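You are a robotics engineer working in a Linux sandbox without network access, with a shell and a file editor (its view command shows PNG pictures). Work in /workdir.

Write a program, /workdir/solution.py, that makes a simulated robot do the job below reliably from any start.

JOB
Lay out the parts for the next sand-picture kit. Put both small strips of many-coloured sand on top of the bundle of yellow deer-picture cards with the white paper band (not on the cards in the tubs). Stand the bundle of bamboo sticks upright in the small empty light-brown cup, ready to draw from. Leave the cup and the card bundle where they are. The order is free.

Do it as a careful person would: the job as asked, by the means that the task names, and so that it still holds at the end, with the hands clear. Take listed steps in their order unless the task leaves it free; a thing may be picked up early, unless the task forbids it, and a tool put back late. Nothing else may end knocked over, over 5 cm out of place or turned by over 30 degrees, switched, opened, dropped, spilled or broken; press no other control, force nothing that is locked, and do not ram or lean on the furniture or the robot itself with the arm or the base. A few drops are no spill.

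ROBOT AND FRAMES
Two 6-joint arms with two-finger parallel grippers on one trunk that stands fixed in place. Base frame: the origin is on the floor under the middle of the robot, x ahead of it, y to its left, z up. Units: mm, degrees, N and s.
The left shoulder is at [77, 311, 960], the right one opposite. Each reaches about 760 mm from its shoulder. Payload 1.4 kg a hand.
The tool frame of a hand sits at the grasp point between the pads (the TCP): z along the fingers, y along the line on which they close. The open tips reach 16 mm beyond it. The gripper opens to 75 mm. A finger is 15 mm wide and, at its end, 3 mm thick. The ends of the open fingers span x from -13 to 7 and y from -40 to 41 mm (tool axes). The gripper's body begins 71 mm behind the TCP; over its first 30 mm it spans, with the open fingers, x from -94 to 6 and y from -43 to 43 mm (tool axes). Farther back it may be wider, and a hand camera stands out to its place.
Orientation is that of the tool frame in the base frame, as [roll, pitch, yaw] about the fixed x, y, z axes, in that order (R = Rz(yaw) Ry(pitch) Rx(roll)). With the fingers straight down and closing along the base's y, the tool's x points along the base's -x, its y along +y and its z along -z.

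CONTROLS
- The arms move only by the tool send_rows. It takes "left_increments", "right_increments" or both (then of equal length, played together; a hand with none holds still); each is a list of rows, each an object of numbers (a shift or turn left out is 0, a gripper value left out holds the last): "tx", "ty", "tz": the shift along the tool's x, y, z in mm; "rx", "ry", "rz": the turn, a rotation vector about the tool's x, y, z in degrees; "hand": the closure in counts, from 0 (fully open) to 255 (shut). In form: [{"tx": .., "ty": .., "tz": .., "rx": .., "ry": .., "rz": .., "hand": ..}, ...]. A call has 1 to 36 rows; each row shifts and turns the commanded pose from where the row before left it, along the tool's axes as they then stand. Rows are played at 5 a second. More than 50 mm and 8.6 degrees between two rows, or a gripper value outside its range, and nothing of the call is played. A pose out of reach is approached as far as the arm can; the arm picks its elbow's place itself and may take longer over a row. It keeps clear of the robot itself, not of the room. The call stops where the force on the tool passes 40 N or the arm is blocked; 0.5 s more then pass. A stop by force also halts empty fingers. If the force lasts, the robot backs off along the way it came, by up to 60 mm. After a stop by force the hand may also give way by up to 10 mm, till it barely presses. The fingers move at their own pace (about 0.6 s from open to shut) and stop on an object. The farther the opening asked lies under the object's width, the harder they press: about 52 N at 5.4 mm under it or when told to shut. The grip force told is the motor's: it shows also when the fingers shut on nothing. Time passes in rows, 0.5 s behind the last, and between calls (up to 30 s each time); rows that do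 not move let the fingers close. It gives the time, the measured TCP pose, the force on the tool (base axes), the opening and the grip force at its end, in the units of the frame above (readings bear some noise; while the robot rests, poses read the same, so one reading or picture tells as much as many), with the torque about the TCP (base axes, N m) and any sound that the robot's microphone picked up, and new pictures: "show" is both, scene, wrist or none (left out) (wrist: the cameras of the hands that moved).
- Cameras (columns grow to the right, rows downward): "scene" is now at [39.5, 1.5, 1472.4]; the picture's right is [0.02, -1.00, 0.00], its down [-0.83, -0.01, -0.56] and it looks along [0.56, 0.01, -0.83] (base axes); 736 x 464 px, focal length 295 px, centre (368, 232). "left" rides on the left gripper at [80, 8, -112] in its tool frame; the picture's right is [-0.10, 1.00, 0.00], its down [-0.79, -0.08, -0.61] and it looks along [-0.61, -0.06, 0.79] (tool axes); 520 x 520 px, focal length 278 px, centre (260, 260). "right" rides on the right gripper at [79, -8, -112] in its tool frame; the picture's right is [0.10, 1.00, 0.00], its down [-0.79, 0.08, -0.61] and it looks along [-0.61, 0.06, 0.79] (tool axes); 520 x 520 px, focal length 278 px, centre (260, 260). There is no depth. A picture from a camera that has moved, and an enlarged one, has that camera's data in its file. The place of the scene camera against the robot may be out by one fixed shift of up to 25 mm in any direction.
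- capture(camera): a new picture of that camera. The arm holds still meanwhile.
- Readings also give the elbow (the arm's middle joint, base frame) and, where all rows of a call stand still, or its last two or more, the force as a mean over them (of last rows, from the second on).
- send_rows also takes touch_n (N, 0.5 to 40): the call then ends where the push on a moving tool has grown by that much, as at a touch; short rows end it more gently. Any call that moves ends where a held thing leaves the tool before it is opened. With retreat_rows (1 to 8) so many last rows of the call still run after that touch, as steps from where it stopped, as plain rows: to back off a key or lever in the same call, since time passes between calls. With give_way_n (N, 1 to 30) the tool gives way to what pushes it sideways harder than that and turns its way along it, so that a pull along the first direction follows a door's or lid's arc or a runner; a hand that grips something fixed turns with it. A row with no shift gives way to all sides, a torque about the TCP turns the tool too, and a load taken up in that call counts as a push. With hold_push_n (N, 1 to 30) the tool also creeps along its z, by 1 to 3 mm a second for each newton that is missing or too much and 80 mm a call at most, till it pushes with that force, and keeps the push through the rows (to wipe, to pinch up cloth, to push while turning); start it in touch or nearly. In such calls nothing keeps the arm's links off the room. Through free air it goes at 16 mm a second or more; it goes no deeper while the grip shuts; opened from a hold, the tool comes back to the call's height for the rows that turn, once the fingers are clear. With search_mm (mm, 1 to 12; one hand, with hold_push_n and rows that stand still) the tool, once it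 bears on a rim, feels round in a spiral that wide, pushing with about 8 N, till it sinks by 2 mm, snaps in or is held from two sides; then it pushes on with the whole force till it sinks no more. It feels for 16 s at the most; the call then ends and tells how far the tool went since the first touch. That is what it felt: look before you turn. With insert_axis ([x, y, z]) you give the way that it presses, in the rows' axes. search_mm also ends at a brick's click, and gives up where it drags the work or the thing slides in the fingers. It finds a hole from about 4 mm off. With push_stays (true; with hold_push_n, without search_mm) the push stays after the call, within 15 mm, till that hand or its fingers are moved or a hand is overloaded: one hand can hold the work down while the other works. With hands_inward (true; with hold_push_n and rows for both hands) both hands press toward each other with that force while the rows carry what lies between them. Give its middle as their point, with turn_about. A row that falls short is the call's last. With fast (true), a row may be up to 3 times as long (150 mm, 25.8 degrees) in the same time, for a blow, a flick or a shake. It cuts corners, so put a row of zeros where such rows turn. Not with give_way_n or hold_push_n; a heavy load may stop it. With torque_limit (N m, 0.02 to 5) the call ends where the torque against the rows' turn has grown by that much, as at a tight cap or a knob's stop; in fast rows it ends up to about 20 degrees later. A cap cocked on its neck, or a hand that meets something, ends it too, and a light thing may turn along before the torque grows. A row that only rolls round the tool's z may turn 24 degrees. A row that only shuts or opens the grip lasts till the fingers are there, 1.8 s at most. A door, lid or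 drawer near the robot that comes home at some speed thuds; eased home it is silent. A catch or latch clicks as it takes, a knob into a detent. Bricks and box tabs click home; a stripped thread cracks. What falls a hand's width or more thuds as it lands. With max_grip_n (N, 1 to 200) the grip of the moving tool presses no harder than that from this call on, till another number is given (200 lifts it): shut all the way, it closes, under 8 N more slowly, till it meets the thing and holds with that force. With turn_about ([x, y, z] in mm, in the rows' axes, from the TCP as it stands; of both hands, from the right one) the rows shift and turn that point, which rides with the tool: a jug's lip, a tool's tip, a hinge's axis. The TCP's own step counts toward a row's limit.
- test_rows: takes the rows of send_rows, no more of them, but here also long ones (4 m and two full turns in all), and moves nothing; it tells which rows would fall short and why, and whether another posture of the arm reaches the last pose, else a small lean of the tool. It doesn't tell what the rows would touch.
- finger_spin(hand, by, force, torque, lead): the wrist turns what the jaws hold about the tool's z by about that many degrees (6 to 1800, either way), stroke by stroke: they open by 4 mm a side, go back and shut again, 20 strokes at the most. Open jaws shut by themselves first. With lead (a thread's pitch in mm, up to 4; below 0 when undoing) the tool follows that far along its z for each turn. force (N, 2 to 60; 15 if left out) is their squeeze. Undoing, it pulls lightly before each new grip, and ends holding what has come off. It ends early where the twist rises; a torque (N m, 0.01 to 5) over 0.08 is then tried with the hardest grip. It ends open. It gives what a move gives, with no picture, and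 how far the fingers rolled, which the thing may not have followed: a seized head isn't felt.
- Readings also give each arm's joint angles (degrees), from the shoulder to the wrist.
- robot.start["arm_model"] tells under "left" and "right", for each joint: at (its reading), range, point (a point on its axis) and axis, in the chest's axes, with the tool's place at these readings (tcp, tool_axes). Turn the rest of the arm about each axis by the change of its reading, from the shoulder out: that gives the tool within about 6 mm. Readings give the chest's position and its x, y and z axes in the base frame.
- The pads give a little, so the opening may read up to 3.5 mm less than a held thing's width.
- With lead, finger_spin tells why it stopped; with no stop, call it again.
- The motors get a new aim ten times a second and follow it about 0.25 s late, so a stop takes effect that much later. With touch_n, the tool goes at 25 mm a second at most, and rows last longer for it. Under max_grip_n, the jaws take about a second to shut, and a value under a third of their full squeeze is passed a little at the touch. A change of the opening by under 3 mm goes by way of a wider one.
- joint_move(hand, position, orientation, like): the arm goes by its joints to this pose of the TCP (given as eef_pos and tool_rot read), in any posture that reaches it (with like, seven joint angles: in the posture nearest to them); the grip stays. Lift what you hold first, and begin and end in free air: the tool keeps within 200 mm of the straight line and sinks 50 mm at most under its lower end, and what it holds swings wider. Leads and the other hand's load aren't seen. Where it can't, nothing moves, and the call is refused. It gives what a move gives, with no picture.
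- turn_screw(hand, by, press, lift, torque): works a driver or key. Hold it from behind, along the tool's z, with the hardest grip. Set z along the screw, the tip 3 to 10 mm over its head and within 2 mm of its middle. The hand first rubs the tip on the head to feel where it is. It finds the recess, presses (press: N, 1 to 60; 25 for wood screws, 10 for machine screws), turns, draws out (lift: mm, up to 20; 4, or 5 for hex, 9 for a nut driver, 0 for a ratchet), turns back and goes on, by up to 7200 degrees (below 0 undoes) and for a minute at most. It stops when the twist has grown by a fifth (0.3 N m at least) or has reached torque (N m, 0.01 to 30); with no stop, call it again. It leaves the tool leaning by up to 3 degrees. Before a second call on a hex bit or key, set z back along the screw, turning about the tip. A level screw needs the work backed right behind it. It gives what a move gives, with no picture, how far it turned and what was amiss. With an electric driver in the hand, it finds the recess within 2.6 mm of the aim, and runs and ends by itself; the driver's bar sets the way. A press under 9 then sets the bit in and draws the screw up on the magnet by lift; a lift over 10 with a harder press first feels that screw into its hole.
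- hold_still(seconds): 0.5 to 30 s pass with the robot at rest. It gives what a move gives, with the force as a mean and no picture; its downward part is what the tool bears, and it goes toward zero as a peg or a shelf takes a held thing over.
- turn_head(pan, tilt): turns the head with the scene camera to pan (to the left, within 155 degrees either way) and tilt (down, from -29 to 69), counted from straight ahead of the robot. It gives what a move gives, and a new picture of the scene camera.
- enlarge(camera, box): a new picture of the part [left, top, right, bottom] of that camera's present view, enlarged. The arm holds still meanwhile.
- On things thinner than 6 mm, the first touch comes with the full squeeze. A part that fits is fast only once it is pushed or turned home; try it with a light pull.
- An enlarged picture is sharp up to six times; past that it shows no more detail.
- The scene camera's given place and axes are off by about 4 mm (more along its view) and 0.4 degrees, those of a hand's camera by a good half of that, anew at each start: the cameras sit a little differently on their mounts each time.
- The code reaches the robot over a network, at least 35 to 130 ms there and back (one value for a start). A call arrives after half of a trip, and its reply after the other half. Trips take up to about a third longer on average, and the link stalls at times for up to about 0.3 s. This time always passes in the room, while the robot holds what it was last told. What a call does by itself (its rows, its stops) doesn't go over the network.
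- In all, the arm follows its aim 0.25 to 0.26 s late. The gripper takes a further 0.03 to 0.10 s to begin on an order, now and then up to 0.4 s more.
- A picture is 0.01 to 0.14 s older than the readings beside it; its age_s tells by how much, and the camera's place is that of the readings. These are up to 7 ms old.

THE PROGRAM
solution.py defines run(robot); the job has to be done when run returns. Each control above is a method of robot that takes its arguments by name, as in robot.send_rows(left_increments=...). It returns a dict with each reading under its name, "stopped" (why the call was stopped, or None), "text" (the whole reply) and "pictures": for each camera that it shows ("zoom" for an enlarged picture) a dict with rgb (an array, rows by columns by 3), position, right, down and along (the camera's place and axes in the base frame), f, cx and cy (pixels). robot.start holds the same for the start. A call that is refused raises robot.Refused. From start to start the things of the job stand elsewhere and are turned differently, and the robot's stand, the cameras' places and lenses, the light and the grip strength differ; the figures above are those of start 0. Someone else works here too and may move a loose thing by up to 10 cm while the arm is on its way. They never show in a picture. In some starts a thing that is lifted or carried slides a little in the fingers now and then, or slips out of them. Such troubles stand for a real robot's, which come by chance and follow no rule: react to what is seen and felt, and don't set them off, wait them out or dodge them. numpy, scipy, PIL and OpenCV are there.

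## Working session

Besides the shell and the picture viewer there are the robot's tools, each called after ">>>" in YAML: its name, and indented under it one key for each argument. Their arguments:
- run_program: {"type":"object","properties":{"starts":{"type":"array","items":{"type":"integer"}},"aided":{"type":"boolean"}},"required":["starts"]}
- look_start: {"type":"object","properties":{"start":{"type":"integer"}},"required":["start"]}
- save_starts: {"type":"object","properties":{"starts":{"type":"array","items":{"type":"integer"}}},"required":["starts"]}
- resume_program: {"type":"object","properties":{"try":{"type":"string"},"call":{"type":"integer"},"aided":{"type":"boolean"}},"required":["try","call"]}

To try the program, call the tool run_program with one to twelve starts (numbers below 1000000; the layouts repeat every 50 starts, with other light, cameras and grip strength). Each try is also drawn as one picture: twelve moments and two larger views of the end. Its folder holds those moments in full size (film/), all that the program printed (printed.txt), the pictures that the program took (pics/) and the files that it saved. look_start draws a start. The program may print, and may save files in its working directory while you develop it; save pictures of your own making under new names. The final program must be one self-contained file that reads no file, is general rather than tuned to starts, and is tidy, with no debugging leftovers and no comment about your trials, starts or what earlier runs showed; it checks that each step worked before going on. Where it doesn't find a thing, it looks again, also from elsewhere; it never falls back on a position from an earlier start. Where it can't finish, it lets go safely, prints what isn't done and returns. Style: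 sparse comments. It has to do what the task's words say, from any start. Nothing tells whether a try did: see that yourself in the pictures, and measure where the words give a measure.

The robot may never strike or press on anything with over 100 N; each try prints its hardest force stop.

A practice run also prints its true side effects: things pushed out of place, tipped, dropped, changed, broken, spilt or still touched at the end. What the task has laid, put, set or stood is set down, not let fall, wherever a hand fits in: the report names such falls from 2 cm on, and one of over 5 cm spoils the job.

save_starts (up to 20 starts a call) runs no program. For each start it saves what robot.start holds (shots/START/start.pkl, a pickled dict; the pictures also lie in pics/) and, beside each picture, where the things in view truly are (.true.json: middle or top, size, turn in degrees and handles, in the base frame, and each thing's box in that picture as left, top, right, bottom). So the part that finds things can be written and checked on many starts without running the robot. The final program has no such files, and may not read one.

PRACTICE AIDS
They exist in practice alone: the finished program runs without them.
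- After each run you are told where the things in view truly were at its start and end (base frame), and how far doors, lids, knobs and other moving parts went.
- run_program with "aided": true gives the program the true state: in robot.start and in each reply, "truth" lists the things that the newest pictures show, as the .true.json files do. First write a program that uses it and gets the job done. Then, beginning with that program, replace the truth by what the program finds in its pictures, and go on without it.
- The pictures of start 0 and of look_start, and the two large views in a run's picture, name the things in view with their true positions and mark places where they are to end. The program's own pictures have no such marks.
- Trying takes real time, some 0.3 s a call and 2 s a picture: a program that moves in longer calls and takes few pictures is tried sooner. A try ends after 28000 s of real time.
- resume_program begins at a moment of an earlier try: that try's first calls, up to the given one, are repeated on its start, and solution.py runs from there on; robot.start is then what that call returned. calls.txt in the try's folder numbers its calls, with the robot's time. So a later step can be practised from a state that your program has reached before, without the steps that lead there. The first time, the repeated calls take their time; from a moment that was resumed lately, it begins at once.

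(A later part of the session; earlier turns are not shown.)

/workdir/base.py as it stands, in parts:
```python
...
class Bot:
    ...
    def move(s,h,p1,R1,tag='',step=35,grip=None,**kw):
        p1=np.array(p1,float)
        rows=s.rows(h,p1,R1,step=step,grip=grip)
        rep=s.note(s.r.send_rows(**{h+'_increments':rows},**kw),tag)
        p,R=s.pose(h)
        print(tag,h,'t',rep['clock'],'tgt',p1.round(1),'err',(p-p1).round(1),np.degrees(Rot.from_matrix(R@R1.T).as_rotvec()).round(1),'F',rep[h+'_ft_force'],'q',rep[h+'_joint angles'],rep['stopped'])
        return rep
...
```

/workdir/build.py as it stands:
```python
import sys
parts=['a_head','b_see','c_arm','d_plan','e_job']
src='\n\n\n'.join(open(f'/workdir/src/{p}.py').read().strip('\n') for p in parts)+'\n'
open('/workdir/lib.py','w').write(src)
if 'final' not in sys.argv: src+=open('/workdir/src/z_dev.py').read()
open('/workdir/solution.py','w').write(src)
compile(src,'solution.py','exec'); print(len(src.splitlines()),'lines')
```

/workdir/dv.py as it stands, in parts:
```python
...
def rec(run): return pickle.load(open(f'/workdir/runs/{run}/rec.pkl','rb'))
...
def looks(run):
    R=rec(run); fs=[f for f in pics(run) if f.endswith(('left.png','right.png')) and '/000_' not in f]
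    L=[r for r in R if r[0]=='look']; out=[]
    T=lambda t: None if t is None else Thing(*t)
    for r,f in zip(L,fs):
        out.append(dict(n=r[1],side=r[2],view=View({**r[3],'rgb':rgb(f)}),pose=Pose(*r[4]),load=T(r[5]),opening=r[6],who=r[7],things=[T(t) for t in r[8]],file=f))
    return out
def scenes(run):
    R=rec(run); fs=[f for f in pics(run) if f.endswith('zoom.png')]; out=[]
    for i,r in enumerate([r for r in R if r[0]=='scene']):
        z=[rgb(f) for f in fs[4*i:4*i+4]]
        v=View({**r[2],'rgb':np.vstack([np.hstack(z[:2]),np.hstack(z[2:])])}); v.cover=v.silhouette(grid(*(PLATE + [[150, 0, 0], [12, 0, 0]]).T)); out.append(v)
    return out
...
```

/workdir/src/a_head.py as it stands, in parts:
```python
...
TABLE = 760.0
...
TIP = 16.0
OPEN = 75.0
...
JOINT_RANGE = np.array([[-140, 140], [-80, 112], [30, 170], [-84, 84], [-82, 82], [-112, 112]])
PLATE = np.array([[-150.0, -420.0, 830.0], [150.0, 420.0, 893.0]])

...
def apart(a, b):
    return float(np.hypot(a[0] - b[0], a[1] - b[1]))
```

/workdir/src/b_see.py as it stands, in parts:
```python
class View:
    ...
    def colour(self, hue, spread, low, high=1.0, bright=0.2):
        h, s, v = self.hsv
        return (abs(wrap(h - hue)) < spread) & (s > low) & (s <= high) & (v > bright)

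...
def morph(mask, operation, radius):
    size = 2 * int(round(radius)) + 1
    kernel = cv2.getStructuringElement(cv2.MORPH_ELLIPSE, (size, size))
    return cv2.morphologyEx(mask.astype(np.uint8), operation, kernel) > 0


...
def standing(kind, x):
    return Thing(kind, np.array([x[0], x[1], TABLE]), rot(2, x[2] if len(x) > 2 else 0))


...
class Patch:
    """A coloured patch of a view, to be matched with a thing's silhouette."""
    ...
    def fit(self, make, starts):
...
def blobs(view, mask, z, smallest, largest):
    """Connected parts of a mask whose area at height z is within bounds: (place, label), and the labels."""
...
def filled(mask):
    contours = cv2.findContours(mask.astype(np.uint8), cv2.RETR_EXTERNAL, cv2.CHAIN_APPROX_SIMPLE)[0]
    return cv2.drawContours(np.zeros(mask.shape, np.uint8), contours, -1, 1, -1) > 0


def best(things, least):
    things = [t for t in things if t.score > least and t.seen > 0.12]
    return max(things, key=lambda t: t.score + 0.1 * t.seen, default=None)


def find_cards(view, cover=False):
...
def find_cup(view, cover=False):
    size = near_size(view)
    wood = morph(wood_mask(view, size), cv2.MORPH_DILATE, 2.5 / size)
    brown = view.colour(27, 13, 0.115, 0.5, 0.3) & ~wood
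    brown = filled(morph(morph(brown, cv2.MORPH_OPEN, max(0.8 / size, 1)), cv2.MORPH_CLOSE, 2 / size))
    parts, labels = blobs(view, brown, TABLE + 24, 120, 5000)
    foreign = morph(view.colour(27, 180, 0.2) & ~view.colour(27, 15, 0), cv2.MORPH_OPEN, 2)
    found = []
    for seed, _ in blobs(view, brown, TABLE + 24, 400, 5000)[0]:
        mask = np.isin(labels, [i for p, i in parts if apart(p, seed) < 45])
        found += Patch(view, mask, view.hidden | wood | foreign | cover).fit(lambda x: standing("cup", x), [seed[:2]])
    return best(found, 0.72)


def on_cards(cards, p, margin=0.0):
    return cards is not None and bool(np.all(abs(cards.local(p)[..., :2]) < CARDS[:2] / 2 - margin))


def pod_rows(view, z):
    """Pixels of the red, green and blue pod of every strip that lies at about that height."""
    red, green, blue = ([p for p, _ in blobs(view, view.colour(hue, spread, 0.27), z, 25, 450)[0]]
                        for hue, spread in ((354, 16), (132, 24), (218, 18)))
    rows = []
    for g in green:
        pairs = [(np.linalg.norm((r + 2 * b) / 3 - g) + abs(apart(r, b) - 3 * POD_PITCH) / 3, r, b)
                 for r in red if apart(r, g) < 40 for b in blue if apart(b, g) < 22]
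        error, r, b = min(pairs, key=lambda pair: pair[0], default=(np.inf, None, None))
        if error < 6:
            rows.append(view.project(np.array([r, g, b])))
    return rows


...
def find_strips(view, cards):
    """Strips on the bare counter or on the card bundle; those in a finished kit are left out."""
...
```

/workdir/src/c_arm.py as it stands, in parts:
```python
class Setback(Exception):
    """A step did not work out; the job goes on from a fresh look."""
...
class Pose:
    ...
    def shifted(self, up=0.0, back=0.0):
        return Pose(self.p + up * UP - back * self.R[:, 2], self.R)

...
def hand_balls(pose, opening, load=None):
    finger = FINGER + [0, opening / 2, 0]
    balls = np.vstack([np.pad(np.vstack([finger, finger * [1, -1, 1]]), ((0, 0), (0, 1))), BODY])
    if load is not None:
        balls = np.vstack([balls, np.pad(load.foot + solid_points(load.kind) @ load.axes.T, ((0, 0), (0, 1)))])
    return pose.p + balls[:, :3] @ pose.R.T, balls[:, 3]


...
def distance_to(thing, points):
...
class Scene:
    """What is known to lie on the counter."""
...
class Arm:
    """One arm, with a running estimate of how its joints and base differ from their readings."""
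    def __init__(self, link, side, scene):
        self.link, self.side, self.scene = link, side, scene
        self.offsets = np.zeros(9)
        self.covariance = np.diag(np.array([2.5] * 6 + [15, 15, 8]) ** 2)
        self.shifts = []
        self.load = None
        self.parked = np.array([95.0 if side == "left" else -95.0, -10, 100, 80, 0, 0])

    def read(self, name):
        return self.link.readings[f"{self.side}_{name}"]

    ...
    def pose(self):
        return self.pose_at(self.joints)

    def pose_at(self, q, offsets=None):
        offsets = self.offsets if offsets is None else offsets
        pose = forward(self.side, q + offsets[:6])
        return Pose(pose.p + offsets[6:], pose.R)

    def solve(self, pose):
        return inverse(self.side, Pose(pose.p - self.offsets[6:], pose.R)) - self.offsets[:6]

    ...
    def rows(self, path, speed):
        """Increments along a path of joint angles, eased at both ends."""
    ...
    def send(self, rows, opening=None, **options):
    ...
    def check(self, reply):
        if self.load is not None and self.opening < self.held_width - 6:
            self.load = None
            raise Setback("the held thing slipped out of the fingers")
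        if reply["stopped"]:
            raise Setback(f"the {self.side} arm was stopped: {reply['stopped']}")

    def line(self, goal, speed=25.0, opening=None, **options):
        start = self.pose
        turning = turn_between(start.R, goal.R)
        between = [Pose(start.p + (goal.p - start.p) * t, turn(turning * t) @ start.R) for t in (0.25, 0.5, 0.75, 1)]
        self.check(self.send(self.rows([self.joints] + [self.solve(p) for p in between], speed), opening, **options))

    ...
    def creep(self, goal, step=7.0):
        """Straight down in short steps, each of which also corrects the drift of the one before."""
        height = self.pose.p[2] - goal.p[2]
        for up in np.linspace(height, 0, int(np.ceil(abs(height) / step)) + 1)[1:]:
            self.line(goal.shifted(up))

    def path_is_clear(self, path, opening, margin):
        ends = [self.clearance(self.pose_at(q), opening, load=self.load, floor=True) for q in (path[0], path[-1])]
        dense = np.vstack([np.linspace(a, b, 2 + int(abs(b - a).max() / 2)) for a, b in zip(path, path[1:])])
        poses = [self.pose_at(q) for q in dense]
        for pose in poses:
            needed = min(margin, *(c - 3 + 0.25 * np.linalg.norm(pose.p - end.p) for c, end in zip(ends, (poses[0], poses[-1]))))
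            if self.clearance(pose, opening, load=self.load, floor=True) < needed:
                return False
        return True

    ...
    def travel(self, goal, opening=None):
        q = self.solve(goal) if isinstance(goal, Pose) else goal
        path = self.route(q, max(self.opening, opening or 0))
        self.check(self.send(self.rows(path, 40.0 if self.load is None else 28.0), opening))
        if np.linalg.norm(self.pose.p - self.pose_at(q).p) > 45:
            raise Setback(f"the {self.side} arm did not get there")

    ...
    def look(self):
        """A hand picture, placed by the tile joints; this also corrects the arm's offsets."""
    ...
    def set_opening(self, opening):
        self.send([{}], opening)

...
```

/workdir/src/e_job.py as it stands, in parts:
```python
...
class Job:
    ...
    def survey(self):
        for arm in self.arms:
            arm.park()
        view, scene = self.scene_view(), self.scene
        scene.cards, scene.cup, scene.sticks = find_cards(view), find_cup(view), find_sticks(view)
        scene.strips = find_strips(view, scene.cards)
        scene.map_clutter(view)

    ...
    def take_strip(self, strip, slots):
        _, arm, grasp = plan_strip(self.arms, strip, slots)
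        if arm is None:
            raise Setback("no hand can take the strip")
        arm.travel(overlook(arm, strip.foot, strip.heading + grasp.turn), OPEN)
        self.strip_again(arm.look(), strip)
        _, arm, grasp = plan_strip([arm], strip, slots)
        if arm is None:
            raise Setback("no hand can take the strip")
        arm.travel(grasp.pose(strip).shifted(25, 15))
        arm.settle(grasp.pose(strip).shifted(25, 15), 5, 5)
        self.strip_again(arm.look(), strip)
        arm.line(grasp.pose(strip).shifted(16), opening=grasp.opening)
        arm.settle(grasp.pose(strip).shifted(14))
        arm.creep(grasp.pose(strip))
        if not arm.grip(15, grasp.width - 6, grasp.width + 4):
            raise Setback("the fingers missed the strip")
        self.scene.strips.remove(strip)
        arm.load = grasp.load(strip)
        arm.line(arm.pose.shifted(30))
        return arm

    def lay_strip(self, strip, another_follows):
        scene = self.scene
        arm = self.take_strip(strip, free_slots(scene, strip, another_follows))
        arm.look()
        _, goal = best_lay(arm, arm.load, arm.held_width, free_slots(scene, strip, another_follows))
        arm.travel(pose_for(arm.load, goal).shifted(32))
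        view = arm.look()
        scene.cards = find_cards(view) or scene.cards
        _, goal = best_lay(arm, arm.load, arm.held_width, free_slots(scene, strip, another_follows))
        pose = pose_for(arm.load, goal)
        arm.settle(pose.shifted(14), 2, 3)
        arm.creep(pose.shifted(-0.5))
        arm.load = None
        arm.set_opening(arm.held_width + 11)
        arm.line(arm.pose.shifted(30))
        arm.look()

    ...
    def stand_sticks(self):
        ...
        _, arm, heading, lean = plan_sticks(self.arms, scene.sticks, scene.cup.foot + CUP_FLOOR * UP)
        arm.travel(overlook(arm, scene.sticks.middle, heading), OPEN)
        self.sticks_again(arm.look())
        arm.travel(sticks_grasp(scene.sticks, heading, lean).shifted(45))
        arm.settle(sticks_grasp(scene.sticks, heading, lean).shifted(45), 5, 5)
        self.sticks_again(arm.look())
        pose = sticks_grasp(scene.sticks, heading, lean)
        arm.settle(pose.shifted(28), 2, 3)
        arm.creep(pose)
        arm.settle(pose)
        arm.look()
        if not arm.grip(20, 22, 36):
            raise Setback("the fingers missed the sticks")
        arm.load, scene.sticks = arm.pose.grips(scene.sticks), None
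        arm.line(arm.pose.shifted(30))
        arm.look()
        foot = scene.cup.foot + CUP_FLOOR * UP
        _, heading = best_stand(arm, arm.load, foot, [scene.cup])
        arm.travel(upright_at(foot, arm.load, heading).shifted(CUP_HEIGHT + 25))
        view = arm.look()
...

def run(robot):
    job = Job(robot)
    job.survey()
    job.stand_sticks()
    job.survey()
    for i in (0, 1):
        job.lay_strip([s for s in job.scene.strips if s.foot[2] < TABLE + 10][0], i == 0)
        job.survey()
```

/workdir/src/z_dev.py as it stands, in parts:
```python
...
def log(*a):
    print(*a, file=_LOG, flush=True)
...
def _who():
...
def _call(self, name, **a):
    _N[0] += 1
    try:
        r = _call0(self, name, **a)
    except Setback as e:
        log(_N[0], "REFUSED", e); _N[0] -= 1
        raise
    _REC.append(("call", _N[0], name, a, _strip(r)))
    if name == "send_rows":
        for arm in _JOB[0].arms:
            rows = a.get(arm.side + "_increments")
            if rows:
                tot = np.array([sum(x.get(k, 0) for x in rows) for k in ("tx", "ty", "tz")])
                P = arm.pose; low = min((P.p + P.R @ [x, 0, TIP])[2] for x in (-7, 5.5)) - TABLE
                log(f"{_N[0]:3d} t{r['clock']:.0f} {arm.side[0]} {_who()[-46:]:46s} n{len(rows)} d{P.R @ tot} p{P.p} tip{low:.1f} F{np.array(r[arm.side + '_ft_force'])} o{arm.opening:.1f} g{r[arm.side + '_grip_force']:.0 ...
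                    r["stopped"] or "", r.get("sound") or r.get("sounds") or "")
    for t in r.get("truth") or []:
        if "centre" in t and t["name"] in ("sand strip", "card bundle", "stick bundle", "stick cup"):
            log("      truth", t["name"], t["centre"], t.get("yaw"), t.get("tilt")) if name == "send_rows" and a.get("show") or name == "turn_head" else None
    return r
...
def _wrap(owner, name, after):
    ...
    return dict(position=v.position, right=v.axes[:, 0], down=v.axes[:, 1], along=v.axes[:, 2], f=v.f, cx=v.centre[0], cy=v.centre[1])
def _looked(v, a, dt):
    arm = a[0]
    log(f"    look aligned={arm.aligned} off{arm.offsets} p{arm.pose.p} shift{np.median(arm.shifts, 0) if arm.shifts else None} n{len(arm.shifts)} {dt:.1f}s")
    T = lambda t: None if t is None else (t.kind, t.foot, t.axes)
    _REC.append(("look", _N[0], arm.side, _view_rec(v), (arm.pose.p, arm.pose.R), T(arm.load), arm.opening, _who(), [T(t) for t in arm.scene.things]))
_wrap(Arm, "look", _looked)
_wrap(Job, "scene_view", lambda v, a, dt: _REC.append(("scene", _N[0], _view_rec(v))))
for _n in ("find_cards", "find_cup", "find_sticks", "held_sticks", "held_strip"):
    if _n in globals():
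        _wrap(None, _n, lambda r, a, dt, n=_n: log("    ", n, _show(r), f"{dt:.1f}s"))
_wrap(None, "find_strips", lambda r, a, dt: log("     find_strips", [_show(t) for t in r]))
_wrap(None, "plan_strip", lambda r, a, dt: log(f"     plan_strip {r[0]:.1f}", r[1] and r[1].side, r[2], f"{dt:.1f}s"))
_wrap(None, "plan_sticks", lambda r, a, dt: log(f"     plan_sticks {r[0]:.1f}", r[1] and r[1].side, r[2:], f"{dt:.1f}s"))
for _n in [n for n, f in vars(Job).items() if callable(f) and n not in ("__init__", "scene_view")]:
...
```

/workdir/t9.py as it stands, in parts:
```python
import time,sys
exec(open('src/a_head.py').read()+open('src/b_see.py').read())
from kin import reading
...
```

View /workdir/v/m.png

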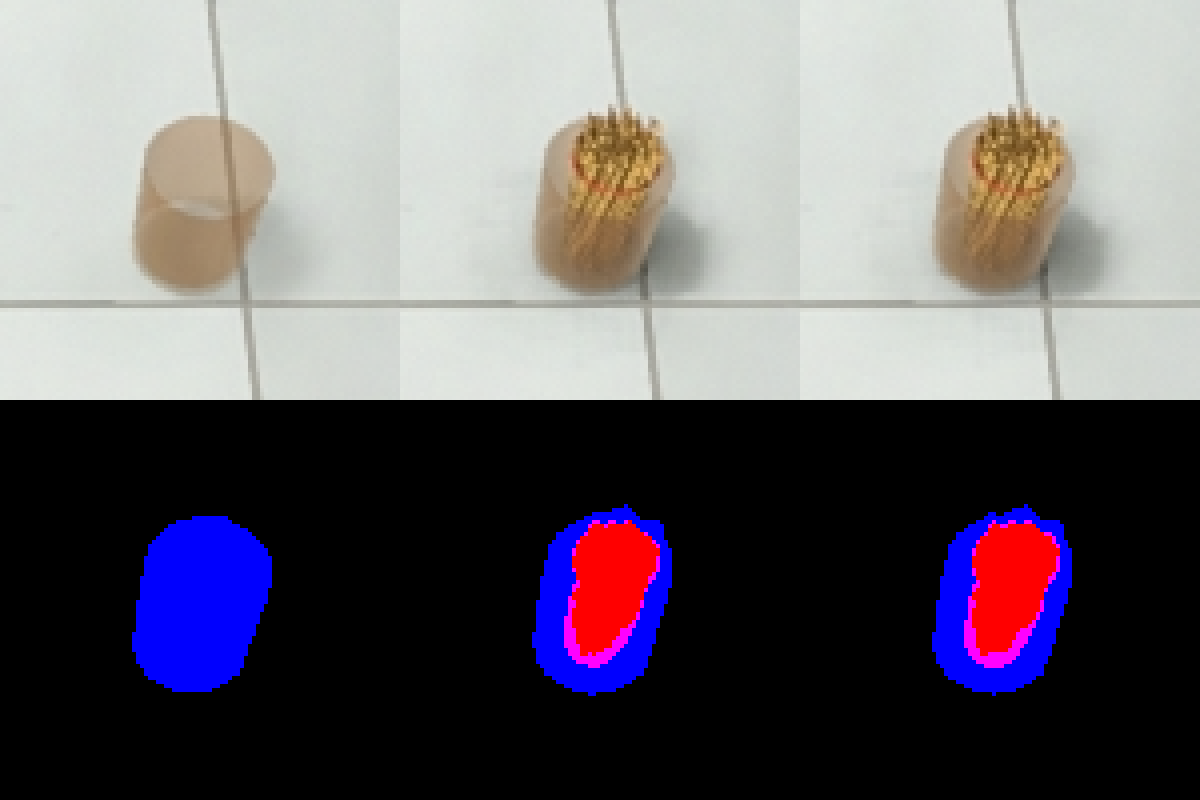

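```bash
cd /workdir; python3 - <<'EOF'
p='src/a_head.py'; s=open(p).read()
s=s.replace('''PLATE = np''','''# How far each joint trails its command through friction, and the travel over which that builds up.
FRICTION = np.array([0.24, 0.85, 0.48, 0.35, 0.35, 0.37])
FRICTION_TRAVEL = np.array([0.25, 0.2, 0.5, 0.5, 0.35, 0.37])
SAG = np.array([0.0, 0.12, 0.0, 0.1, 0.0, 0.0])
PLATE = np''')
open(p,'w').write(s)

p='src/b_see.py'; s=open(p).read()
s=s.replace('''    red, green, blue = ([p for p, _ in blobs(view, view.colour(hue, spread, 0.27), z, 25, 450)[0]]
                        for hue, spread in ((354, 16), (132, 24), (218, 18)))
''','''    masks = (morph(view.colour(hue, spread, 0.25), cv2.MORPH_CLOSE, 3) for hue, spread in ((354, 16), (132, 24), (218, 18)))
    red, green, blue = ([p for p, _ in blobs(view, mask, z, 14, 450)[0]] for mask in masks)
''')
s=s.replace('''    return best(found, 0.72)
''','''    parts, labels = blobs(view, filled(brown | wood), TABLE + 24, 1200, 5000)
    for seed, i in parts:
        full = Patch(view, labels == i, view.hidden | foreign | cover).fit(lambda x: standing("cup", x), [seed[:2]])
        found += [replace(cup, score=cup.score - 0.1) for cup in full]
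    return best(found, 0.72)
''')
open(p,'w').write(s)

p='src/c_arm.py'; s=open(p).read()
a=s.index('    def line(self'); b=s.index('    def path_is_clear')
s=s[:a]+'''    def move(self, path, speed, opening=None):
        """Through these joint angles; the command leads each joint by what its friction holds back."""
        start = self.joints
        commands = [start + self.lead]
        for a, b in zip([start, *path], path):
            lead = FRICTION * np.tanh((b - a) / FRICTION_TRAVEL) - SAG
            commands += [a + lead, b + lead]
        reply = self.send(self.rows(commands, speed), opening)
        self.lead = 0 * lead if reply["stopped"] else lead + 0.75 * (path[-1] - self.joints)
        self.check(reply)

    def line(self, goal, opening=None):
        self.move([self.solve(goal)], 10.0, opening)

    def settle(self, goal, across=1.5, vertical=2.0):
        for _ in range(5):
            error = goal.p - self.pose.p
            if np.hypot(*error[:2]) < across and abs(error[2]) < vertical:
                return
            self.line(goal)
        if np.linalg.norm(goal.p - self.pose.p) > 3 * max(across, vertical):
            raise Setback(f"the {self.side} hand does not settle")

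    def lower(self, goal, step=10.0):
        """Straight down in short steps; gives the height over the goal at which the hand came to rest."""
        while (height := self.pose.p[2] - goal.p[2]) > 1.2:
            self.line(goal.shifted(max(height - step, 0) if height > step + 3 else 0))
            if height - (self.pose.p[2] - goal.p[2]) < 0.3 * min(height, step):
                break
        return self.pose.p[2] - goal.p[2]

'''+s[b:]
s=s.replace('''        self.check(self.send(self.rows(path, 40.0 if self.load is None else 28.0), opening))
''','''        self.move(path[1:], 40.0 if self.load is None else 28.0, opening)
''')
s=s.replace('''        self.shifts = []
''','''        self.lead = np.zeros(6)
        self.shifts = []
''')
open(p,'w').write(s)

p='src/e_job.py'; s=open(p).read()
s=s.replace('''        arm.line(grasp.pose(strip).shifted(16), opening=grasp.opening)
        arm.settle(grasp.pose(strip).shifted(14))
        arm.creep(grasp.pose(strip))
''','''        arm.line(grasp.pose(strip).shifted(14), grasp.opening)
        arm.settle(grasp.pose(strip).shifted(13), 2, 4)
        if arm.lower(grasp.pose(strip).shifted(-1.5)) > 5:
            raise Setback("the fingers did not get down beside the strip")
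''')
s=s.replace('arm.creep(pose.shifted(-0.5))','arm.lower(pose.shifted(-1))').replace('arm.creep(pose)','arm.lower(pose)')
s=s.replace('''        arm.settle(pose)
        arm.look()
''','''        arm.settle(pose)
''')
a=s.index('def run(robot)')
s=s[:a].rstrip('\n')+'''

    def loose_strips(self):
        return [s for s in self.scene.strips if not on_cards(self.scene.cards, s.points, -2)]

    def sticks_done(self):
        sticks, cup = self.scene.sticks, self.scene.cup
        return sticks is not None and cup is not None and sticks.upright and apart(sticks.foot, cup.foot) < 12

    def work(self):
        for _ in range(8):
            try:
                self.survey()
                loose = self.loose_strips()
                if not self.sticks_done() and self.scene.sticks is not None and self.scene.sticks.upright:
                    self.stand_sticks()
                elif loose:
                    self.lay_strip(loose[0], len(loose) > 1)
                else:
                    return
            except Setback as setback:
                print(setback)
                for arm in self.arms:
                    if arm.load is not None:
                        return
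                    if arm.pose.p[2] < TABLE + 100:
                        arm.set_opening(min(arm.opening + 12, OPEN))
                        arm.line(arm.pose.shifted(40))


def run(robot):
    Job(robot).work()
'''
open(p,'w').write(s)

p='src/z_dev.py'; s=open(p).read()
a=s.index('    if name == "send_rows":'); b=s.index('    for t in r.get("truth")')
s=s[:a]+'''    if r.get("stopped"):
        log(_N[0], "STOPPED", r["stopped"])
    if "sound" in r.get("text", "") or "microphone" in r.get("text", ""):
        log(_N[0], "SOUND", [l for l in r["text"].splitlines() if "sound" in l or "microphone" in l])
'''+s[b:]
s=s.replace('''_wrap(Arm, "look", _looked)''','''_wrap(Arm, "look", _looked)
def _moved(r, a, dt):
    arm = a[0]; P = arm.pose; low = min((P.p + P.R @ [x, 0, TIP])[2] for x in (-7, 5.5)) - TABLE
    err = P.p - arm.pose_at(a[1][-1]).p
    _REC.append(("move", _N[0], _who(), err, a[1][-1] - arm.joints, arm.joints))
    log(f"{_N[0]:3d} t{arm.link.readings['clock']:.0f} {arm.side[0]} {_who()[5:][-40:]:40s} via{len(a[1]) - 1} p{P.p} err{err} tip{low:.1f} F{np.array(arm.read('ft_force'))} o{arm.opening:.1f}")
_wrap(Arm, "move", _moved)
_wrap(Arm, "grip", lambda r, a, dt: log(f"    grip {r} o{a[0].opening:.1f}"))''')
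s=s.replace('''def _looked(v, a, dt):
    arm = a[0]
    log(f"    look aligned''','''def _looked(v, a, dt):
    arm = a[0]
    log(f"{_N[0]:3d} look#{sum(r[0] == 'look' for r in _REC)} o{arm.opening:.1f} aligned''')
open(p,'w').write(s)
EOF
python3 build.py; python3 - <<'EOF'
from dv import *
for v in scenes('008_start0'):
    c=find_cup(v); print(c.foot,c.score,c.seen,[ (s.foot,round(s.heading),round(s.score,2)) for s in find_strips(v,find_cards(v))])
for l in looks('008_start0'):
    c=find_cup(l['view']); cards=[t for t in l['things'] if t.kind=='cards'][0]
    print(l['n'],c and (c.foot,round(c.score,2),round(c.seen,2)),[ (s.foot,round(s.heading),round(s.score,2)) for s in find_strips(l['view'],cards)])
EOF
```

```text
1239 lines
[ 524.3 -150.4  760. ] 0.9565567176186646 1.057321501270353 [(array([625. , 312.9, 760. ]), -120, 1.03), (array([599.6,  69.4, 760. ]), -64, 0.99)]
[ 524.3 -150.5  760. ] 0.8394654088050315 1.0588529495692014 [(array([624.8, 312.9, 760. ]), -120, 1.03), (array([599.5,  69.4, 760. ]), -64, 0.99)]
[ 524.3 -150.4  760. ] 0.8432624113475178 1.0597031703067796 [(array([599.6,  69.4, 760. ]), -64, 1.0), (array([424.3,  95.3, 780. ]), 168, 0.99)]
9 (array([ 524.1, -150.9,  760. ]), np.float64(0.95), np.float64(1.05)) [(array([625.3, 314.6, 760. ]), -118, 1.11)]
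12 (array([ 524.3, -150.9,  760. ]), np.float64(0.95), np.float64(1.05)) []
19 (array([ 524.3, -150.7,  760. ]), np.float64(0.96), np.float64(1.04)) []
23 (array([ 523.7, -151.6,  760. ]), np.float64(0.96), np.float64(1.0)) []
25 (array([ 524.3, -151.2,  760. ]), np.float64(0.95), np.float64(1.03)) [(array([599.5,  69.3, 760. ]), -64, 1.0), (array([626. , 314.6, 760. ]), -119, 1.15)]
29 (array([ 523.7, -151.6,  760. ]), np.float64(0.96), np.float64(0.78)) [(array([599.5,  69.2, 760. ]), -63, 1.0), (array([625.8, 316.5, 760. ]), -114, 1.21)]
38 (array([ 523.7, -151.6,  760. ]), np.float64(0.8), np.float64(0.99)) [(array([599.4,  69.1, 760. ]), -63, 1.01)]
41 (array([ 524.1, -151.3,  760. ]), np.float64(0.82), np.float64(1.02)) [(array([599.4,  68.9, 760. ]), -64, 1.0)]
49 None [(array([624.8, 312.9, 760. ]), -120, 1.02)]
51 None [(array([626. , 313.4, 760. ]), -120, 1.06)]
64 None []
66 None []
72 None [(array([425.8,  95. , 780. ]), 168, 1.08), (array([597.8,  69. , 760. ]), -62, 1.04)]
80 None [(array([600. ,  69.8, 760. ]), -63, 1.01)]
82 (array([ 522.1, -125.8,  760. ]), np.float64(0.74), np.float64(0.92)) [(array([600. ,  69.4, 760. ]), -63, 1.01)]
```

>>> run_program:
  starts: [0,2,3,4,6,7]
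  aided: true

```text
start 0: the program ran to its end; ended at 139 s after 93 calls; force stops 0; side effects: none; picture: runs/010_start0/film.png
truly, at the start (base frame, mm): sand strip middle [635.0, 292.0, 763.0], turned -120.0 degrees; card bundle middle [438.0, 96.0, 770.0], turned -102.0 degrees; sand strip middle [612.0, 49.0, 763.0], turned -66.0 degrees; stick bundle middle [409.0, -224.0, 792.0], turned 177.0 degrees; stick cup top [535.0, -171.0, 764.0], turned -93.0 degrees; stick cup middle [535.0, -171.0, 784.0], turned -93.0 degrees
truly, at the end (base frame, mm): sand strip middle [407.0, 62.0, 783.0], turned -173.0 degrees; card bundle middle [402.0, 81.0, 770.0], turned -82.0 degrees; sand strip middle [399.0, 98.0, 783.0], turned 8.0 degrees; stick bundle middle [534.0, -171.0, 796.0], turned 180.0 degrees; stick cup top [535.0, -171.0, 764.0], turned -93.0 degrees
truly, parts that move: top stock drawer slides from 0 (shut) to 475 (open) mm: 0 at the start, 0 to 0 on the way, 0 at the end; second stock drawer slides from 0 (shut) to 475 (open) mm: 0 at the start, 0 to 0 on the way, 0 at the end

start 2: the program ran to its end; ended at 137 s after 92 calls; force stops 0; side effects: none; picture: runs/010_start2/film.png
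truly, at the start (base frame, mm): sand strip middle [467.0, 140.0, 763.0], turned 112.0 degrees; card bundle middle [443.0, -87.0, 770.0], turned 12.0 degrees; sand strip middle [568.0, -22.0, 763.0], turned 55.0 degrees; stick bundle middle [389.0, -360.0, 792.0], turned 161.0 degrees; stick cup top [347.0, -202.0, 764.0], turned -162.0 degrees; stick cup middle [347.0, -202.0, 784.0], turned -162.0 degrees; green mat middle [548.0, 436.0, 761.0]; small usb plug middle [396.0, 727.0, 763.0], turned -30.0 degrees
truly, at the end (base frame, mm): sand strip middle [426.0, -91.0, 783.0], turned 102.0 degrees; card bundle middle [443.0, -87.0, 770.0], turned 12.0 degrees; sand strip middle [465.0, -85.0, 783.0], turned 104.0 degrees; stick bundle middle [346.0, -202.0, 796.0], turned -169.0 degrees; stick cup top [347.0, -202.0, 764.0], turned -162.0 degrees

start 3: the program ran to its end; ended at 134 s after 91 calls; force stops 0; side effects: none; picture: runs/010_start3/film.png
truly, at the start (base frame, mm): sand strip middle [489.0, 190.0, 763.0], turned -90.0 degrees; card bundle middle [419.0, 42.0, 770.0], turned 78.0 degrees; sand strip middle [598.0, 109.0, 763.0], turned 13.0 degrees; stick bundle middle [445.0, -250.0, 792.0], turned 174.0 degrees; stick cup top [485.0, -140.0, 764.0], turned -175.0 degrees; stick cup middle [485.0, -140.0, 784.0], turned -175.0 degrees; small usb plug middle [496.0, 727.0, 763.0], turned -30.0 degrees; top stock drawer middle [540.0, -170.0, 614.0], slid to 0.0 (shut 0.0, open 475.0); green mat middle [648.0, 436.0, 761.0]
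truly, at the end (base frame, mm): sand strip middle [424.0, 64.0, 783.0], turned -12.0 degrees; card bundle middle [419.0, 42.0, 770.0], turned 78.0 degrees; sand strip middle [414.0, 20.0, 783.0], turned -12.0 degrees; stick bundle middle [488.0, -137.0, 796.0], turned -174.0 degrees; stick cup top [485.0, -140.0, 764.0], turned -175.0 degrees
truly, parts that move: top stock drawer slides from 0 (shut) to 475 (open) mm: 0 at the start, 0 to 0 on the way, 0 at the end; second stock drawer slides from 0 (shut) to 475 (open) mm: 0 at the start, 0 to 0 on the way, 0 at the end

start 4: the program ran to its end; ended at 138 s after 97 calls; force stops 0; side effects: none; picture: runs/010_start4/film.png
truly, at the start (base frame, mm): sand strip middle [506.0, 349.0, 763.0], turned 132.0 degrees; card bundle middle [313.0, 40.0, 770.0], turned -132.0 degrees; sand strip middle [628.0, -29.0, 763.0], turned 118.0 degrees; stick bundle middle [458.0, -287.0, 792.0], turned 160.0 degrees; stick cup top [378.0, -144.0, 764.0], turned 97.0 degrees; stick cup middle [378.0, -144.0, 784.0], turned 97.0 degrees; green mat middle [548.0, 536.0, 761.0]
truly, at the end (base frame, mm): sand strip middle [297.0, 26.0, 783.0], turned 138.0 degrees; card bundle middle [312.0, 39.0, 770.0], turned -132.0 degrees; sand strip middle [325.0, 56.0, 783.0], turned 138.0 degrees; stick bundle middle [377.0, -145.0, 796.0], turned -175.0 degrees; stick cup top [378.0, -144.0, 764.0], turned 97.0 degrees

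start 6: the program ran to its end; ended at 141 s after 93 calls; force stops 0; side effects: none; picture: runs/010_start6/film.png
truly, at the start (base frame, mm): sand strip middle [534.0, 130.0, 763.0], turned 41.0 degrees; card bundle middle [374.0, 63.0, 770.0], turned -100.0 degrees; sand strip middle [634.0, 51.0, 763.0], turned 21.0 degrees; stick bundle middle [362.0, -209.0, 792.0], turned 149.0 degrees; stick cup top [362.0, -112.0, 764.0], turned 108.0 degrees; stick cup middle [362.0, -112.0, 784.0], turned 108.0 degrees; green mat middle [548.0, 436.0, 761.0]; small usb plug middle [396.0, 727.0, 763.0], turned -30.0 degrees
truly, at the end (base frame, mm): sand strip middle [375.0, 85.0, 783.0], turned -10.0 degrees; card bundle middle [374.0, 63.0, 770.0], turned -99.0 degrees; sand strip middle [368.0, 43.0, 783.0], turned -10.0 degrees; stick bundle middle [361.0, -114.0, 796.0], turned 164.0 degrees; stick cup top [362.0, -112.0, 764.0], turned 108.0 degrees

start 7: the program ran to its end; ended at 142 s after 93 calls; force stops 0; side effects: none; picture: runs/010_start7/film.png
truly, at the start (base frame, mm): sand strip middle [669.0, 97.0, 763.0], turned 150.0 degrees; card bundle middle [410.0, 42.0, 770.0], turned 159.0 degrees; sand strip middle [519.0, -7.0, 763.0], turned -1.0 degrees; stick bundle middle [441.0, -228.0, 792.0], turned 65.0 degrees; stick cup top [499.0, -122.0, 764.0], turned 19.0 degrees; stick cup middle [499.0, -122.0, 784.0], turned 19.0 degrees; top stock drawer middle [490.0, -170.0, 614.0], slid to 0.0 (shut 0.0, open 475.0)
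truly, at the end (base frame, mm): sand strip middle [431.0, 39.0, 783.0], turned 69.0 degrees; card bundle middle [410.0, 42.0, 770.0], turned 159.0 degrees; sand strip middle [384.0, 50.0, 783.0], turned 70.0 degrees; stick bundle middle [499.0, -121.0, 796.0], turned -28.0 degrees; stick cup top [499.0, -122.0, 764.0], turned 19.0 degrees
truly, parts that move: top stock drawer slides from 0 (shut) to 475 (open) mm: 0 at the start, 0 to 0 on the way, 0 at the end; second stock drawer slides from 0 (shut) to 475 (open) mm: 0 at the start, 0 to 0 on the way, 0 at the end; third stock drawer slides from 0 (shut) to 475 (open) mm: 0 at the start, 0 to 0 on the way, 0 at the end
```

```bash
cd /workdir; awk '/truth/{ if ($0 ~ /card bundle/ && $0!=last) {print; last=$0}; next} {print}' runs/010_start0/log.txt | cut -c1-170 | sed -n 1,200p
```

```text
  1 t4 l survey>park>travel                       via0 p[  42.   513.7 1034.8] err[ 1.  -3.  -0.9] tip258.1 F[ 1.4  0.3 -2.2] o74.8
  2 t7 r survey>park>travel                       via0 p[  42.2 -515.4 1037.1] err[1.2 1.3 1.4] tip260.4 F[ 1.1 -0.8  1.7] o75.1
      truth card bundle [438.0, 96.0, 770.0] -102.0 0
     find_cards cards [426.5 117.6 760. ] h78 z[  0.   0. 100.] sc0.96 seen1.04 0.2s
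     find_cup cup [ 524.  -150.4  760. ] h0 z[  0.   0. 100.] sc0.97 seen1.05 0.3s
     find_sticks sticks [ 398.3 -204.1  760. ] h0 z[  0.   0. 100.] sc0.82 seen1.10 0.2s
     find_strips ['strip [624.5 313.  760. ] h-120 z[  0.   0. 100.] sc1.02 seen1.00', 'strip [599.5  69.4 760. ] h-64 z[  0.   0. 100.] sc1.00 seen1.00']
     plan_sticks 0.8 right (np.float64(15.820216344212987), 16) 0.1s
  8 t15 r stand_sticks>travel                      via0 p[ 378.3 -205.   937.7] err[-0.8  4.6  0.7] tip161.6 F[-1.3 -1.  -0.2] o75.1
  9 look#0 o75.1 aligned=True off[ 1.3  0.2  0.3  1.3  2.7  1.9 -2.5 17.4  2.2] p[ 368.8 -188.5  938.7] shift[ 1.6 -3.2  0.3] n1 0.2s
     find_sticks sticks [ 398.6 -204.6  760. ] h0 z[  0.   0. 100.] sc0.79 seen1.07 0.1s
 10 t18 r stand_sticks>travel                      via0 p[ 396.2 -205.9  873.3] err[ 1.9 -0.1  2.4] tip96.4 F[ 6.1  1.8 -0.4] o75.1
 11 look#1 o75.1 aligned=True off[ 1.1  0.3  0.1  1.8  2.8  1.4 -2.7 19.7  1. ] p[ 395.5 -205.9  872.4] shift[ 1.6 -3.3 -0. ] n2 0.2s
     find_sticks sticks [ 398.7 -204.3  760. ] h0 z[  0.   0. 100.] sc0.93 seen1.04 0.1s
 12 t21 r stand_sticks>settle>line                 via0 p[ 395.1 -205.9  852.4] err[ 0.7 -0.4 -1.5] tip75.5 F[-0.8 -0.1  2.1] o75.1
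 13 t22 r stand_sticks>lower>line                  via0 p[ 394.4 -205.8  841.7] err[ 0.1 -0.3 -0.7] tip64.8 F[ 0.4 -0.2  3.1] o75.1
 14 t23 r stand_sticks>lower>line                  via0 p[ 394.2 -206.8  830.7] err[-0.2 -1.4 -1.1] tip53.8 F[-0.3 -0.3  3. ] o75.1
 15 t24 r stand_sticks>lower>line                  via0 p[ 393.5 -206.2  824.8] err[-0.8 -0.7 -1.1] tip47.9 F[ 0.1 -0.3  1.4] o75.1
    grip True o28.8
 18 t30 r stand_sticks>line                        via0 p[ 394.4 -205.4  857.1] err[0.9 0.1 2.4] tip80.2 F[-0.6 -0.2 -2.9] o28.8
 19 look#2 o28.8 aligned=True off[ 1.   0.4 -0.   1.8  2.7  1.5 -2.7 19.   1. ] p[ 394.9 -206.3  856.9] shift[ 1.6 -3.3 -0. ] n2 0.2s
 20 t33 r stand_sticks>travel                      via2 p[ 521.  -155.   913.3] err[ 2.1 -3.1 11.7] tip136.4 F[ 1.5 -0.3  2.4] o28.8
 21 look#3 o28.8 aligned=True off[ 0.8  0.1  0.1  2.   2.7  1.3 -1.8 20.3  0.4] p[ 521.1 -156.5  914.2] shift[ 1.6 -3.3 -0. ] n2 0.2s
     find_cup cup [ 524.  -151.1  760. ] h0 z[  0.   0. 100.] sc0.97 seen1.02 0.0s
 22 t36 r stand_sticks>settle>line                 via0 p[ 518.2 -154.   880.1] err[-0.7 -1.4 -2.5] tip103.2 F[ 0.4 -0.5  1.9] o28.8
 23 t37 r stand_sticks>settle>line                 via0 p[ 518.3 -153.4  883.1] err[-0.6 -0.8  0.5] tip106.2 F[-10.8  -3.3  -1.9] o28.8
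 24 look#4 o28.8 aligned=True off[ 0.7  0.1  0.1  2.   2.8  1.3 -1.6 20.3  0.3] p[ 518.7 -153.5  883.1] shift[ 1.6 -3.3 -0. ] n2 0.2s
 25 t39 r stand_sticks>lower>line                  via0 p[ 519.  -153.3  872.5] err[ 0.1 -0.7 -0.6] tip95.6 F[2.  0.  1.8] o28.8
 26 t40 r stand_sticks>lower>line                  via0 p[ 517.2 -153.1  860.4] err[-1.7 -0.5 -2. ] tip83.5 F[-3.8 -0.8  1. ] o28.8
 27 t42 r stand_sticks>lower>line                  via0 p[ 518.1 -153.   850. ] err[-0.8 -0.4 -0.4] tip73.1 F[-1.9 -0.8  0.5] o28.8
 28 t43 r stand_sticks>lower>line                  via0 p[ 518.2 -153.4  837.7] err[-0.6 -0.8 -2.3] tip60.8 F[-4.4 -1.5  1.2] o28.8
 29 t44 r stand_sticks>lower>line                  via0 p[ 519.7 -152.2  828.7] err[0.8 0.4 1.1] tip51.8 F[6.4 1.2 3.4] o28.8
 30 look#5 o28.8 aligned=True off[ 0.7  0.1  0.1  2.1  2.8  1.2 -1.4 20.3  0.1] p[ 520.2 -152.5  828.7] shift[ 1.6 -3.3 -0. ] n2 0.2s
 32 t48 r stand_sticks>line                        via0 p[ 520.6 -153.1  873.3] err[ 1.3 -0.   2.5] tip96.4 F[-0.9 -0.1 -3. ] o43.1
 33 look#6 o43.1 aligned=True off[ 0.8  0.1  0.2  2.   2.7  1.2 -1.5 20.4 -0. ] p[ 520.  -152.4  872.2] shift[ 1.6 -3.3 -0. ] n2 0.2s
 34 t54 r survey>park>travel                       via0 p[  39.1 -486.1 1039.1] err[2.9 1.  4.3] tip262.5 F[ 0.3 -1.4  0.1] o43.1
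     find_cards cards [426.3 117.6 760. ] h78 z[  0.   0. 100.] sc0.97 seen1.04 0.5s
     find_cup cup [ 523.9 -150.1  760. ] h0 z[  0.   0. 100.] sc0.84 seen1.05 0.3s
     find_sticks sticks [ 526.5 -151.5  760. ] h0 z[  0.   0. 100.] sc0.94 seen1.08 0.3s
     find_strips ['strip [624.3 312.9 760. ] h-121 z[  0.   0. 100.] sc1.02 seen1.00', 'strip [599.4  69.4 760. ] h-64 z[  0.   0. 100.] sc1.00 seen1.00']
     plan_strip 2.7 left Grasp(turn=180, lean=32, slide=0, skew=0, spare=20) 0.0s
 40 t62 l lay_strip>take_strip>travel              via0 p[568.8 262.9 894.9] err[-1.4 -5.5  0.8] tip118.0 F[-13.    2.6  -2.9] o74.8
 41 look#7 o74.8 aligned=True off[  0.5  -0.7  -0.3  -2.1  -0.4   1.8 -22.7  13.3  -4.4] p[556.2 281.9 899.4] shift[ 2.3  1.5 -0.1] n1 0.2s
     find_strips ['strip [624.6 313.  760. ] h-120 z[  0.   0. 100.] sc1.02 seen1.00']
     plan_strip 4.9 left Grasp(turn=180, lean=43, slide=0, skew=0, spare=20) 0.1s
 42 t65 l lay_strip>take_strip>travel              via0 p[616.4 293.6 816.4] err[ 1.3 -3.1  4.5] tip41.0 F[-8.7  1.8  1.6] o74.8
 43 look#8 o74.8 aligned=True off[  0.5  -0.3  -0.6  -2.3  -0.4   1.7 -24.6  14.6  -2.4] p[615.2 294.7 815.4] shift[ 2.3  1.5 -0.1] n1 0.2s
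     find_strips ['strip [625.9 313.6 760. ] h-120 z[  0.   0. 100.] sc1.07 seen1.00']
 44 t68 l lay_strip>take_strip>line                via0 p[622.4 305.3 794.7] err[ 0.9 -0.8  4.8] tip19.3 F[-1.  -0.5  1.8] o43.0
 45 t69 l lay_strip>take_strip>settle>line         via0 p[619.7 304.4 787.8] err[-1.8 -1.8 -1.1] tip12.3 F[-7.2  1.6  1.8] o43.0
 46 t70 l lay_strip>take_strip>settle>line         via0 p[621.2 305.9 788.2] err[-0.3 -0.3 -0.8] tip12.7 F[ 8.2 -3.2 -0.3] o43.0
 47 t71 l lay_strip>take_strip>lower>line          via0 p[620.5 305.6 777.4] err[-1.1 -0.6 -0.8] tip1.9 F[-0.9 -0.5  1.8] o43.0
 48 t72 l lay_strip>take_strip>lower>line          via0 p[621.2 305.3 776.5] err[-0.3 -0.9  2.1] tip1.0 F[-7.4  1.6  1.5] o43.0
    grip True o20.6
 51 t77 l lay_strip>take_strip>line                via0 p[624.3 305.2 810.7] err[ 1.3 -0.2  4. ] tip35.3 F[10.  -1.7 -1.5] o20.6
 52 look#9 o20.6 aligned=True off[  0.3   0.3  -1.6  -1.5  -0.5   1.4 -26.7  15.2  -2.4] p[619.8 303.5 807. ] shift[ 2.3  1.5 -0.1] n1 0.2s
 53 t81 l lay_strip>travel                         via0 p[407.7 101.1 826.2] err[-5.8  2.3 -1.8] tip50.6 F[ 1.9 -1.5 -2.7] o21.0
      truth card bundle [402.0, 81.0, 770.0] -82.0 0
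 54 look#10 o21.0 aligned=True off[  0.5  -0.1  -0.3  -2.5  -1.    2.  -26.8  14.6  -0.3] p[405.2 106.8 825.9] shift[ 2.3  1.5 -0.1] n1 0.2s
     find_cards cards [389.8 102.5 760. ] h97 z[  0.   0. 100.] sc0.99 seen0.96 0.2s
 55 t84 l lay_strip>settle>line                    via0 p[385.7  79.7 811.2] err[ 1.7 -0.9  1.3] tip35.8 F[-2.4  4.2  0.8] o21.0
 56 t85 l lay_strip>lower>line                     via0 p[384.5  81.  802.9] err[0.5 0.5 1.7] tip27.4 F[ 0.1 -0.4  1.6] o21.0
 57 t86 l lay_strip>lower>line                     via0 p[385.1  80.3 796.6] err[ 1.1 -0.2  1.7] tip21.1 F[ 0.1 -0.1  2.3] o21.0
 58 t87 l lay_strip>lower>line                     via0 p[384.7  79.8 796.6] err[ 0.7 -0.8  1.7] tip21.1 F[0.5 1.2 2. ] o21.0
 60 t90 l lay_strip>line                           via0 p[385.5  78.8 829.5] err[ 0.8 -1.   2.9] tip54.0 F[ 2.8 -1.6 -2.6] o32.0
 61 look#11 o32.0 aligned=True off[  0.4  -0.1  -0.3  -2.6  -1.    2.  -26.6  15.6  -0.3] p[385.8  79.1 829.6] shift[ 2.3  1.5 -0.1] n1 0.2s
 62 t96 l survey>park>travel                       via0 p[   8.5  544.  1039.9] err[1.4 0.5 2.4] tip263.0 F[ 0.6  0.7 -1.8] o32.0
     find_cards cards [390.  102.7 760. ] h98 z[  0.   0. 100.] sc0.95 seen1.02 0.5s
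     find_cup cup [ 523.8 -150.2  760. ] h0 z[  0.   0. 100.] sc0.84 seen1.05 0.3s
     find_sticks sticks [ 526.6 -151.5  760. ] h0 z[  0.   0. 100.] sc0.95 seen1.08 0.2s
     find_strips ['strip [599.5  69.4 760. ] h-64 z[  0.   0. 100.] sc1.00 seen1.00', 'strip [396.7  82.3 780. ] h-173 z[  0.   0. 100.] sc1.00 seen1.00']
     plan_strip 3.9 left Grasp(turn=0, lean=40, slide=0, skew=0, spare=20) 0.1s
 68 t105 l lay_strip>take_strip>travel              via0 p[559.5 147.9 883.4] err[ 0.4 -4.5  3.5] tip106.8 F[-9.6  2.4 -0.4] o74.8
 69 look#12 o74.8 aligned=True off[ -0.1  -0.3  -0.3  -2.2  -1.5   1.5 -25.2  16.6  -0.9] p[558.1 145.4 883.5] shift[2.5 0.2 0.1] n2 0.2s
     find_strips ['strip [600.   69.7 760. ] h-64 z[  0.   0. 100.] sc1.02 seen1.00']
     plan_strip 3.9 left Grasp(turn=0, lean=40, slide=0, skew=0, spare=20) 0.1s
 70 t107 l lay_strip>take_strip>travel              via0 p[590.   86.2 811.5] err[-2.1  0.4 -1.3] tip35.6 F[-8.2  2.9  1.7] o74.8
 71 look#13 o74.8 aligned=True off[  0.2  -0.3  -0.2  -2.1  -1.5   1.7 -24.8  16.2  -1. ] p[590.9  88.4 811.2] shift[ 2.6 -1.1  0.3] n3 0.2s
     find_strips ['strip [599.9  69.2 760. ] h-63 z[  0.   0. 100.] sc1.02 seen1.00']
 72 t110 l lay_strip>take_strip>line                via0 p[598.   76.  792.1] err[ 1.8 -0.6  1.8] tip16.3 F[ 2.3 -1.1  0.6] o53.8
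 73 t112 l lay_strip>take_strip>lower>line          via0 p[593.9  77.7 779.1] err[-2.3  1.2 -3. ] tip3.3 F[1.3 0.3 1. ] o44.8
 74 t113 l lay_strip>take_strip>lower>line          via0 p[598.7  75.3 777.7] err[ 2.5 -1.2  2.9] tip2.0 F[ 9.3 -1.   2.2] o44.5
 75 t114 l lay_strip>take_strip>lower>line          via0 p[598.7  75.8 777.1] err[ 2.5 -0.7  2.3] tip1.3 F[-6.8  3.2  2.1] o47.2
    grip True o21.3
 78 t119 l lay_strip>take_strip>line                via0 p[598.3  76.4 807.9] err[ 1.5 -0.   0.8] tip32.2 F[11.3 -3.9 -2.7] o21.3
 79 look#14 o21.3 aligned=True off[  0.1  -0.3  -0.2  -2.   -1.4   1.8 -24.9  16.3  -1. ] p[596.9  75.2 807.2] shift[ 2.6 -1.1  0.3] n3 0.2s
 80 t124 l lay_strip>travel                         via2 p[380.3 122.6 826.2] err[ 1.3  0.3 -2.1] tip50.3 F[0.7 0.3 1.7] o21.3
 81 look#15 o21.3 aligned=True off[ -0.   -0.5   0.   -2.5  -1.3   1.5 -24.   19.2  -0.7] p[381.5 123.7 827.7] shift[ 2.6 -1.1  0.3] n3 0.2s
     find_cards cards [389.4 101.5 760. ] h98 z[  0.   0. 100.] sc0.98 seen0.99 0.1s
 82 t126 l lay_strip>settle>line                    via0 p[377.7 120.9 808.1] err[-0.7 -0.4 -2.2] tip32.3 F[1.  0.1 1.8] o21.3
 83 t128 l lay_strip>lower>line                     via0 p[380.5 120.2 796.7] err[ 2.  -1.1  1.4] tip21.0 F[ 0.3 -1.   4. ] o21.3
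 84 t129 l lay_strip>lower>line                     via0 p[380.6 119.9 797.1] err[ 2.2 -1.4  1.8] tip21.3 F[ 2.3 -2.3 -0.6] o21.3
 86 t132 l lay_strip>line                           via0 p[380.5 119.1 829.1] err[-0.1 -0.8  2.1] tip53.4 F[-0.1  0.  -2. ] o32.4
 87 look#16 o32.4 aligned=True off[ -0.1  -0.5   0.1  -2.5  -1.2   1.5 -24.1  19.3  -0.7] p[379.8 119.  828.8] shift[ 2.6 -1.1  0.3] n3 0.2s
 88 t137 l survey>park>travel                       via0 p[  12.3  543.2 1035.9] err[ 0.6 -2.  -0.9] tip259.1 F[-0.1  1.2 -1.2] o32.4
     find_cards cards [389.9 102.6 760. ] h98 z[  0.   0. 100.] sc0.95 seen1.02 0.5s
     find_cup cup [ 523.9 -150.2  760. ] h0 z[  0.   0. 100.] sc0.84 seen1.05 0.3s
     find_sticks sticks [ 526.6 -151.4  760. ] h0 z[  0.   0. 100.] sc0.95 seen1.08 0.2s
     find_strips ['strip [388.1 117.6 780. ] h10 z[  0.   0. 100.] sc1.00 seen1.00', 'strip [396.6  82.3 780. ] h-172 z[  0.   0. 100.] sc0.99 seen1.00']
```

```bash
cd /workdir; ls runs/010_start0/film; python3 - <<'EOF'
from dv import *
R=rec('010_start0'); L=looks('010_start0')
M={r[1]:r for r in R if r[0]=='move'}
l=L[9]; sc=Scene(); sc.cards=[t for t in l['things'] if t.kind=='cards'][0]
arm=Arm(None,'left',sc); arm.offsets=np.array([0.3,0.3,-1.6,-1.5,-0.5,1.4,-26.7,15.2,-2.4])
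a,b=M[51][5],M[53][5]
for t in np.linspace(0,1,11):
    P=arm.pose_at(a+(b-a)*t); pts,r=hand_balls(P,21,l['load']); d=distance_to(sc.cards,pts)-r
    print(round(t,1),P.p,'to cards %.0f'%d.min(),'lowest %.0f'%((pts[:,2]-r).min()-TABLE))
EOF
```

```text
00_0s.png
01_9s.png
02_21s.png
03_39s.png
04_54s.png
05_62s.png
06_74s.png
07_86s.png
08_97s.png
09_119s.png
10_138s.png
11_139s.png
0.0 [621.6 303.7 809.8] to cards 67 lowest 34
0.1 [619.6 272.7 813.7] to cards 61 lowest 37
0.2 [612.5 242.9 817.4] to cards 59 lowest 40
0.3 [600.3 214.8 820.7] to cards 57 lowest 43
0.4 [583.4 188.9 823.6] to cards 60 lowest 45
0.5 [562.2 165.8 825.9] to cards 63 lowest 47
0.6 [537.2 145.6 827.5] to cards 53 lowest 49
0.7 [508.7 128.9 828.4] to cards 38 lowest 50
0.8 [477.4 115.8 828.6] to cards 33 lowest 51
0.9 [443.6 106.5 827.9] to cards 31 lowest 51
1.0 [408.1 101.2 826.5] to cards 30 lowest 50
```

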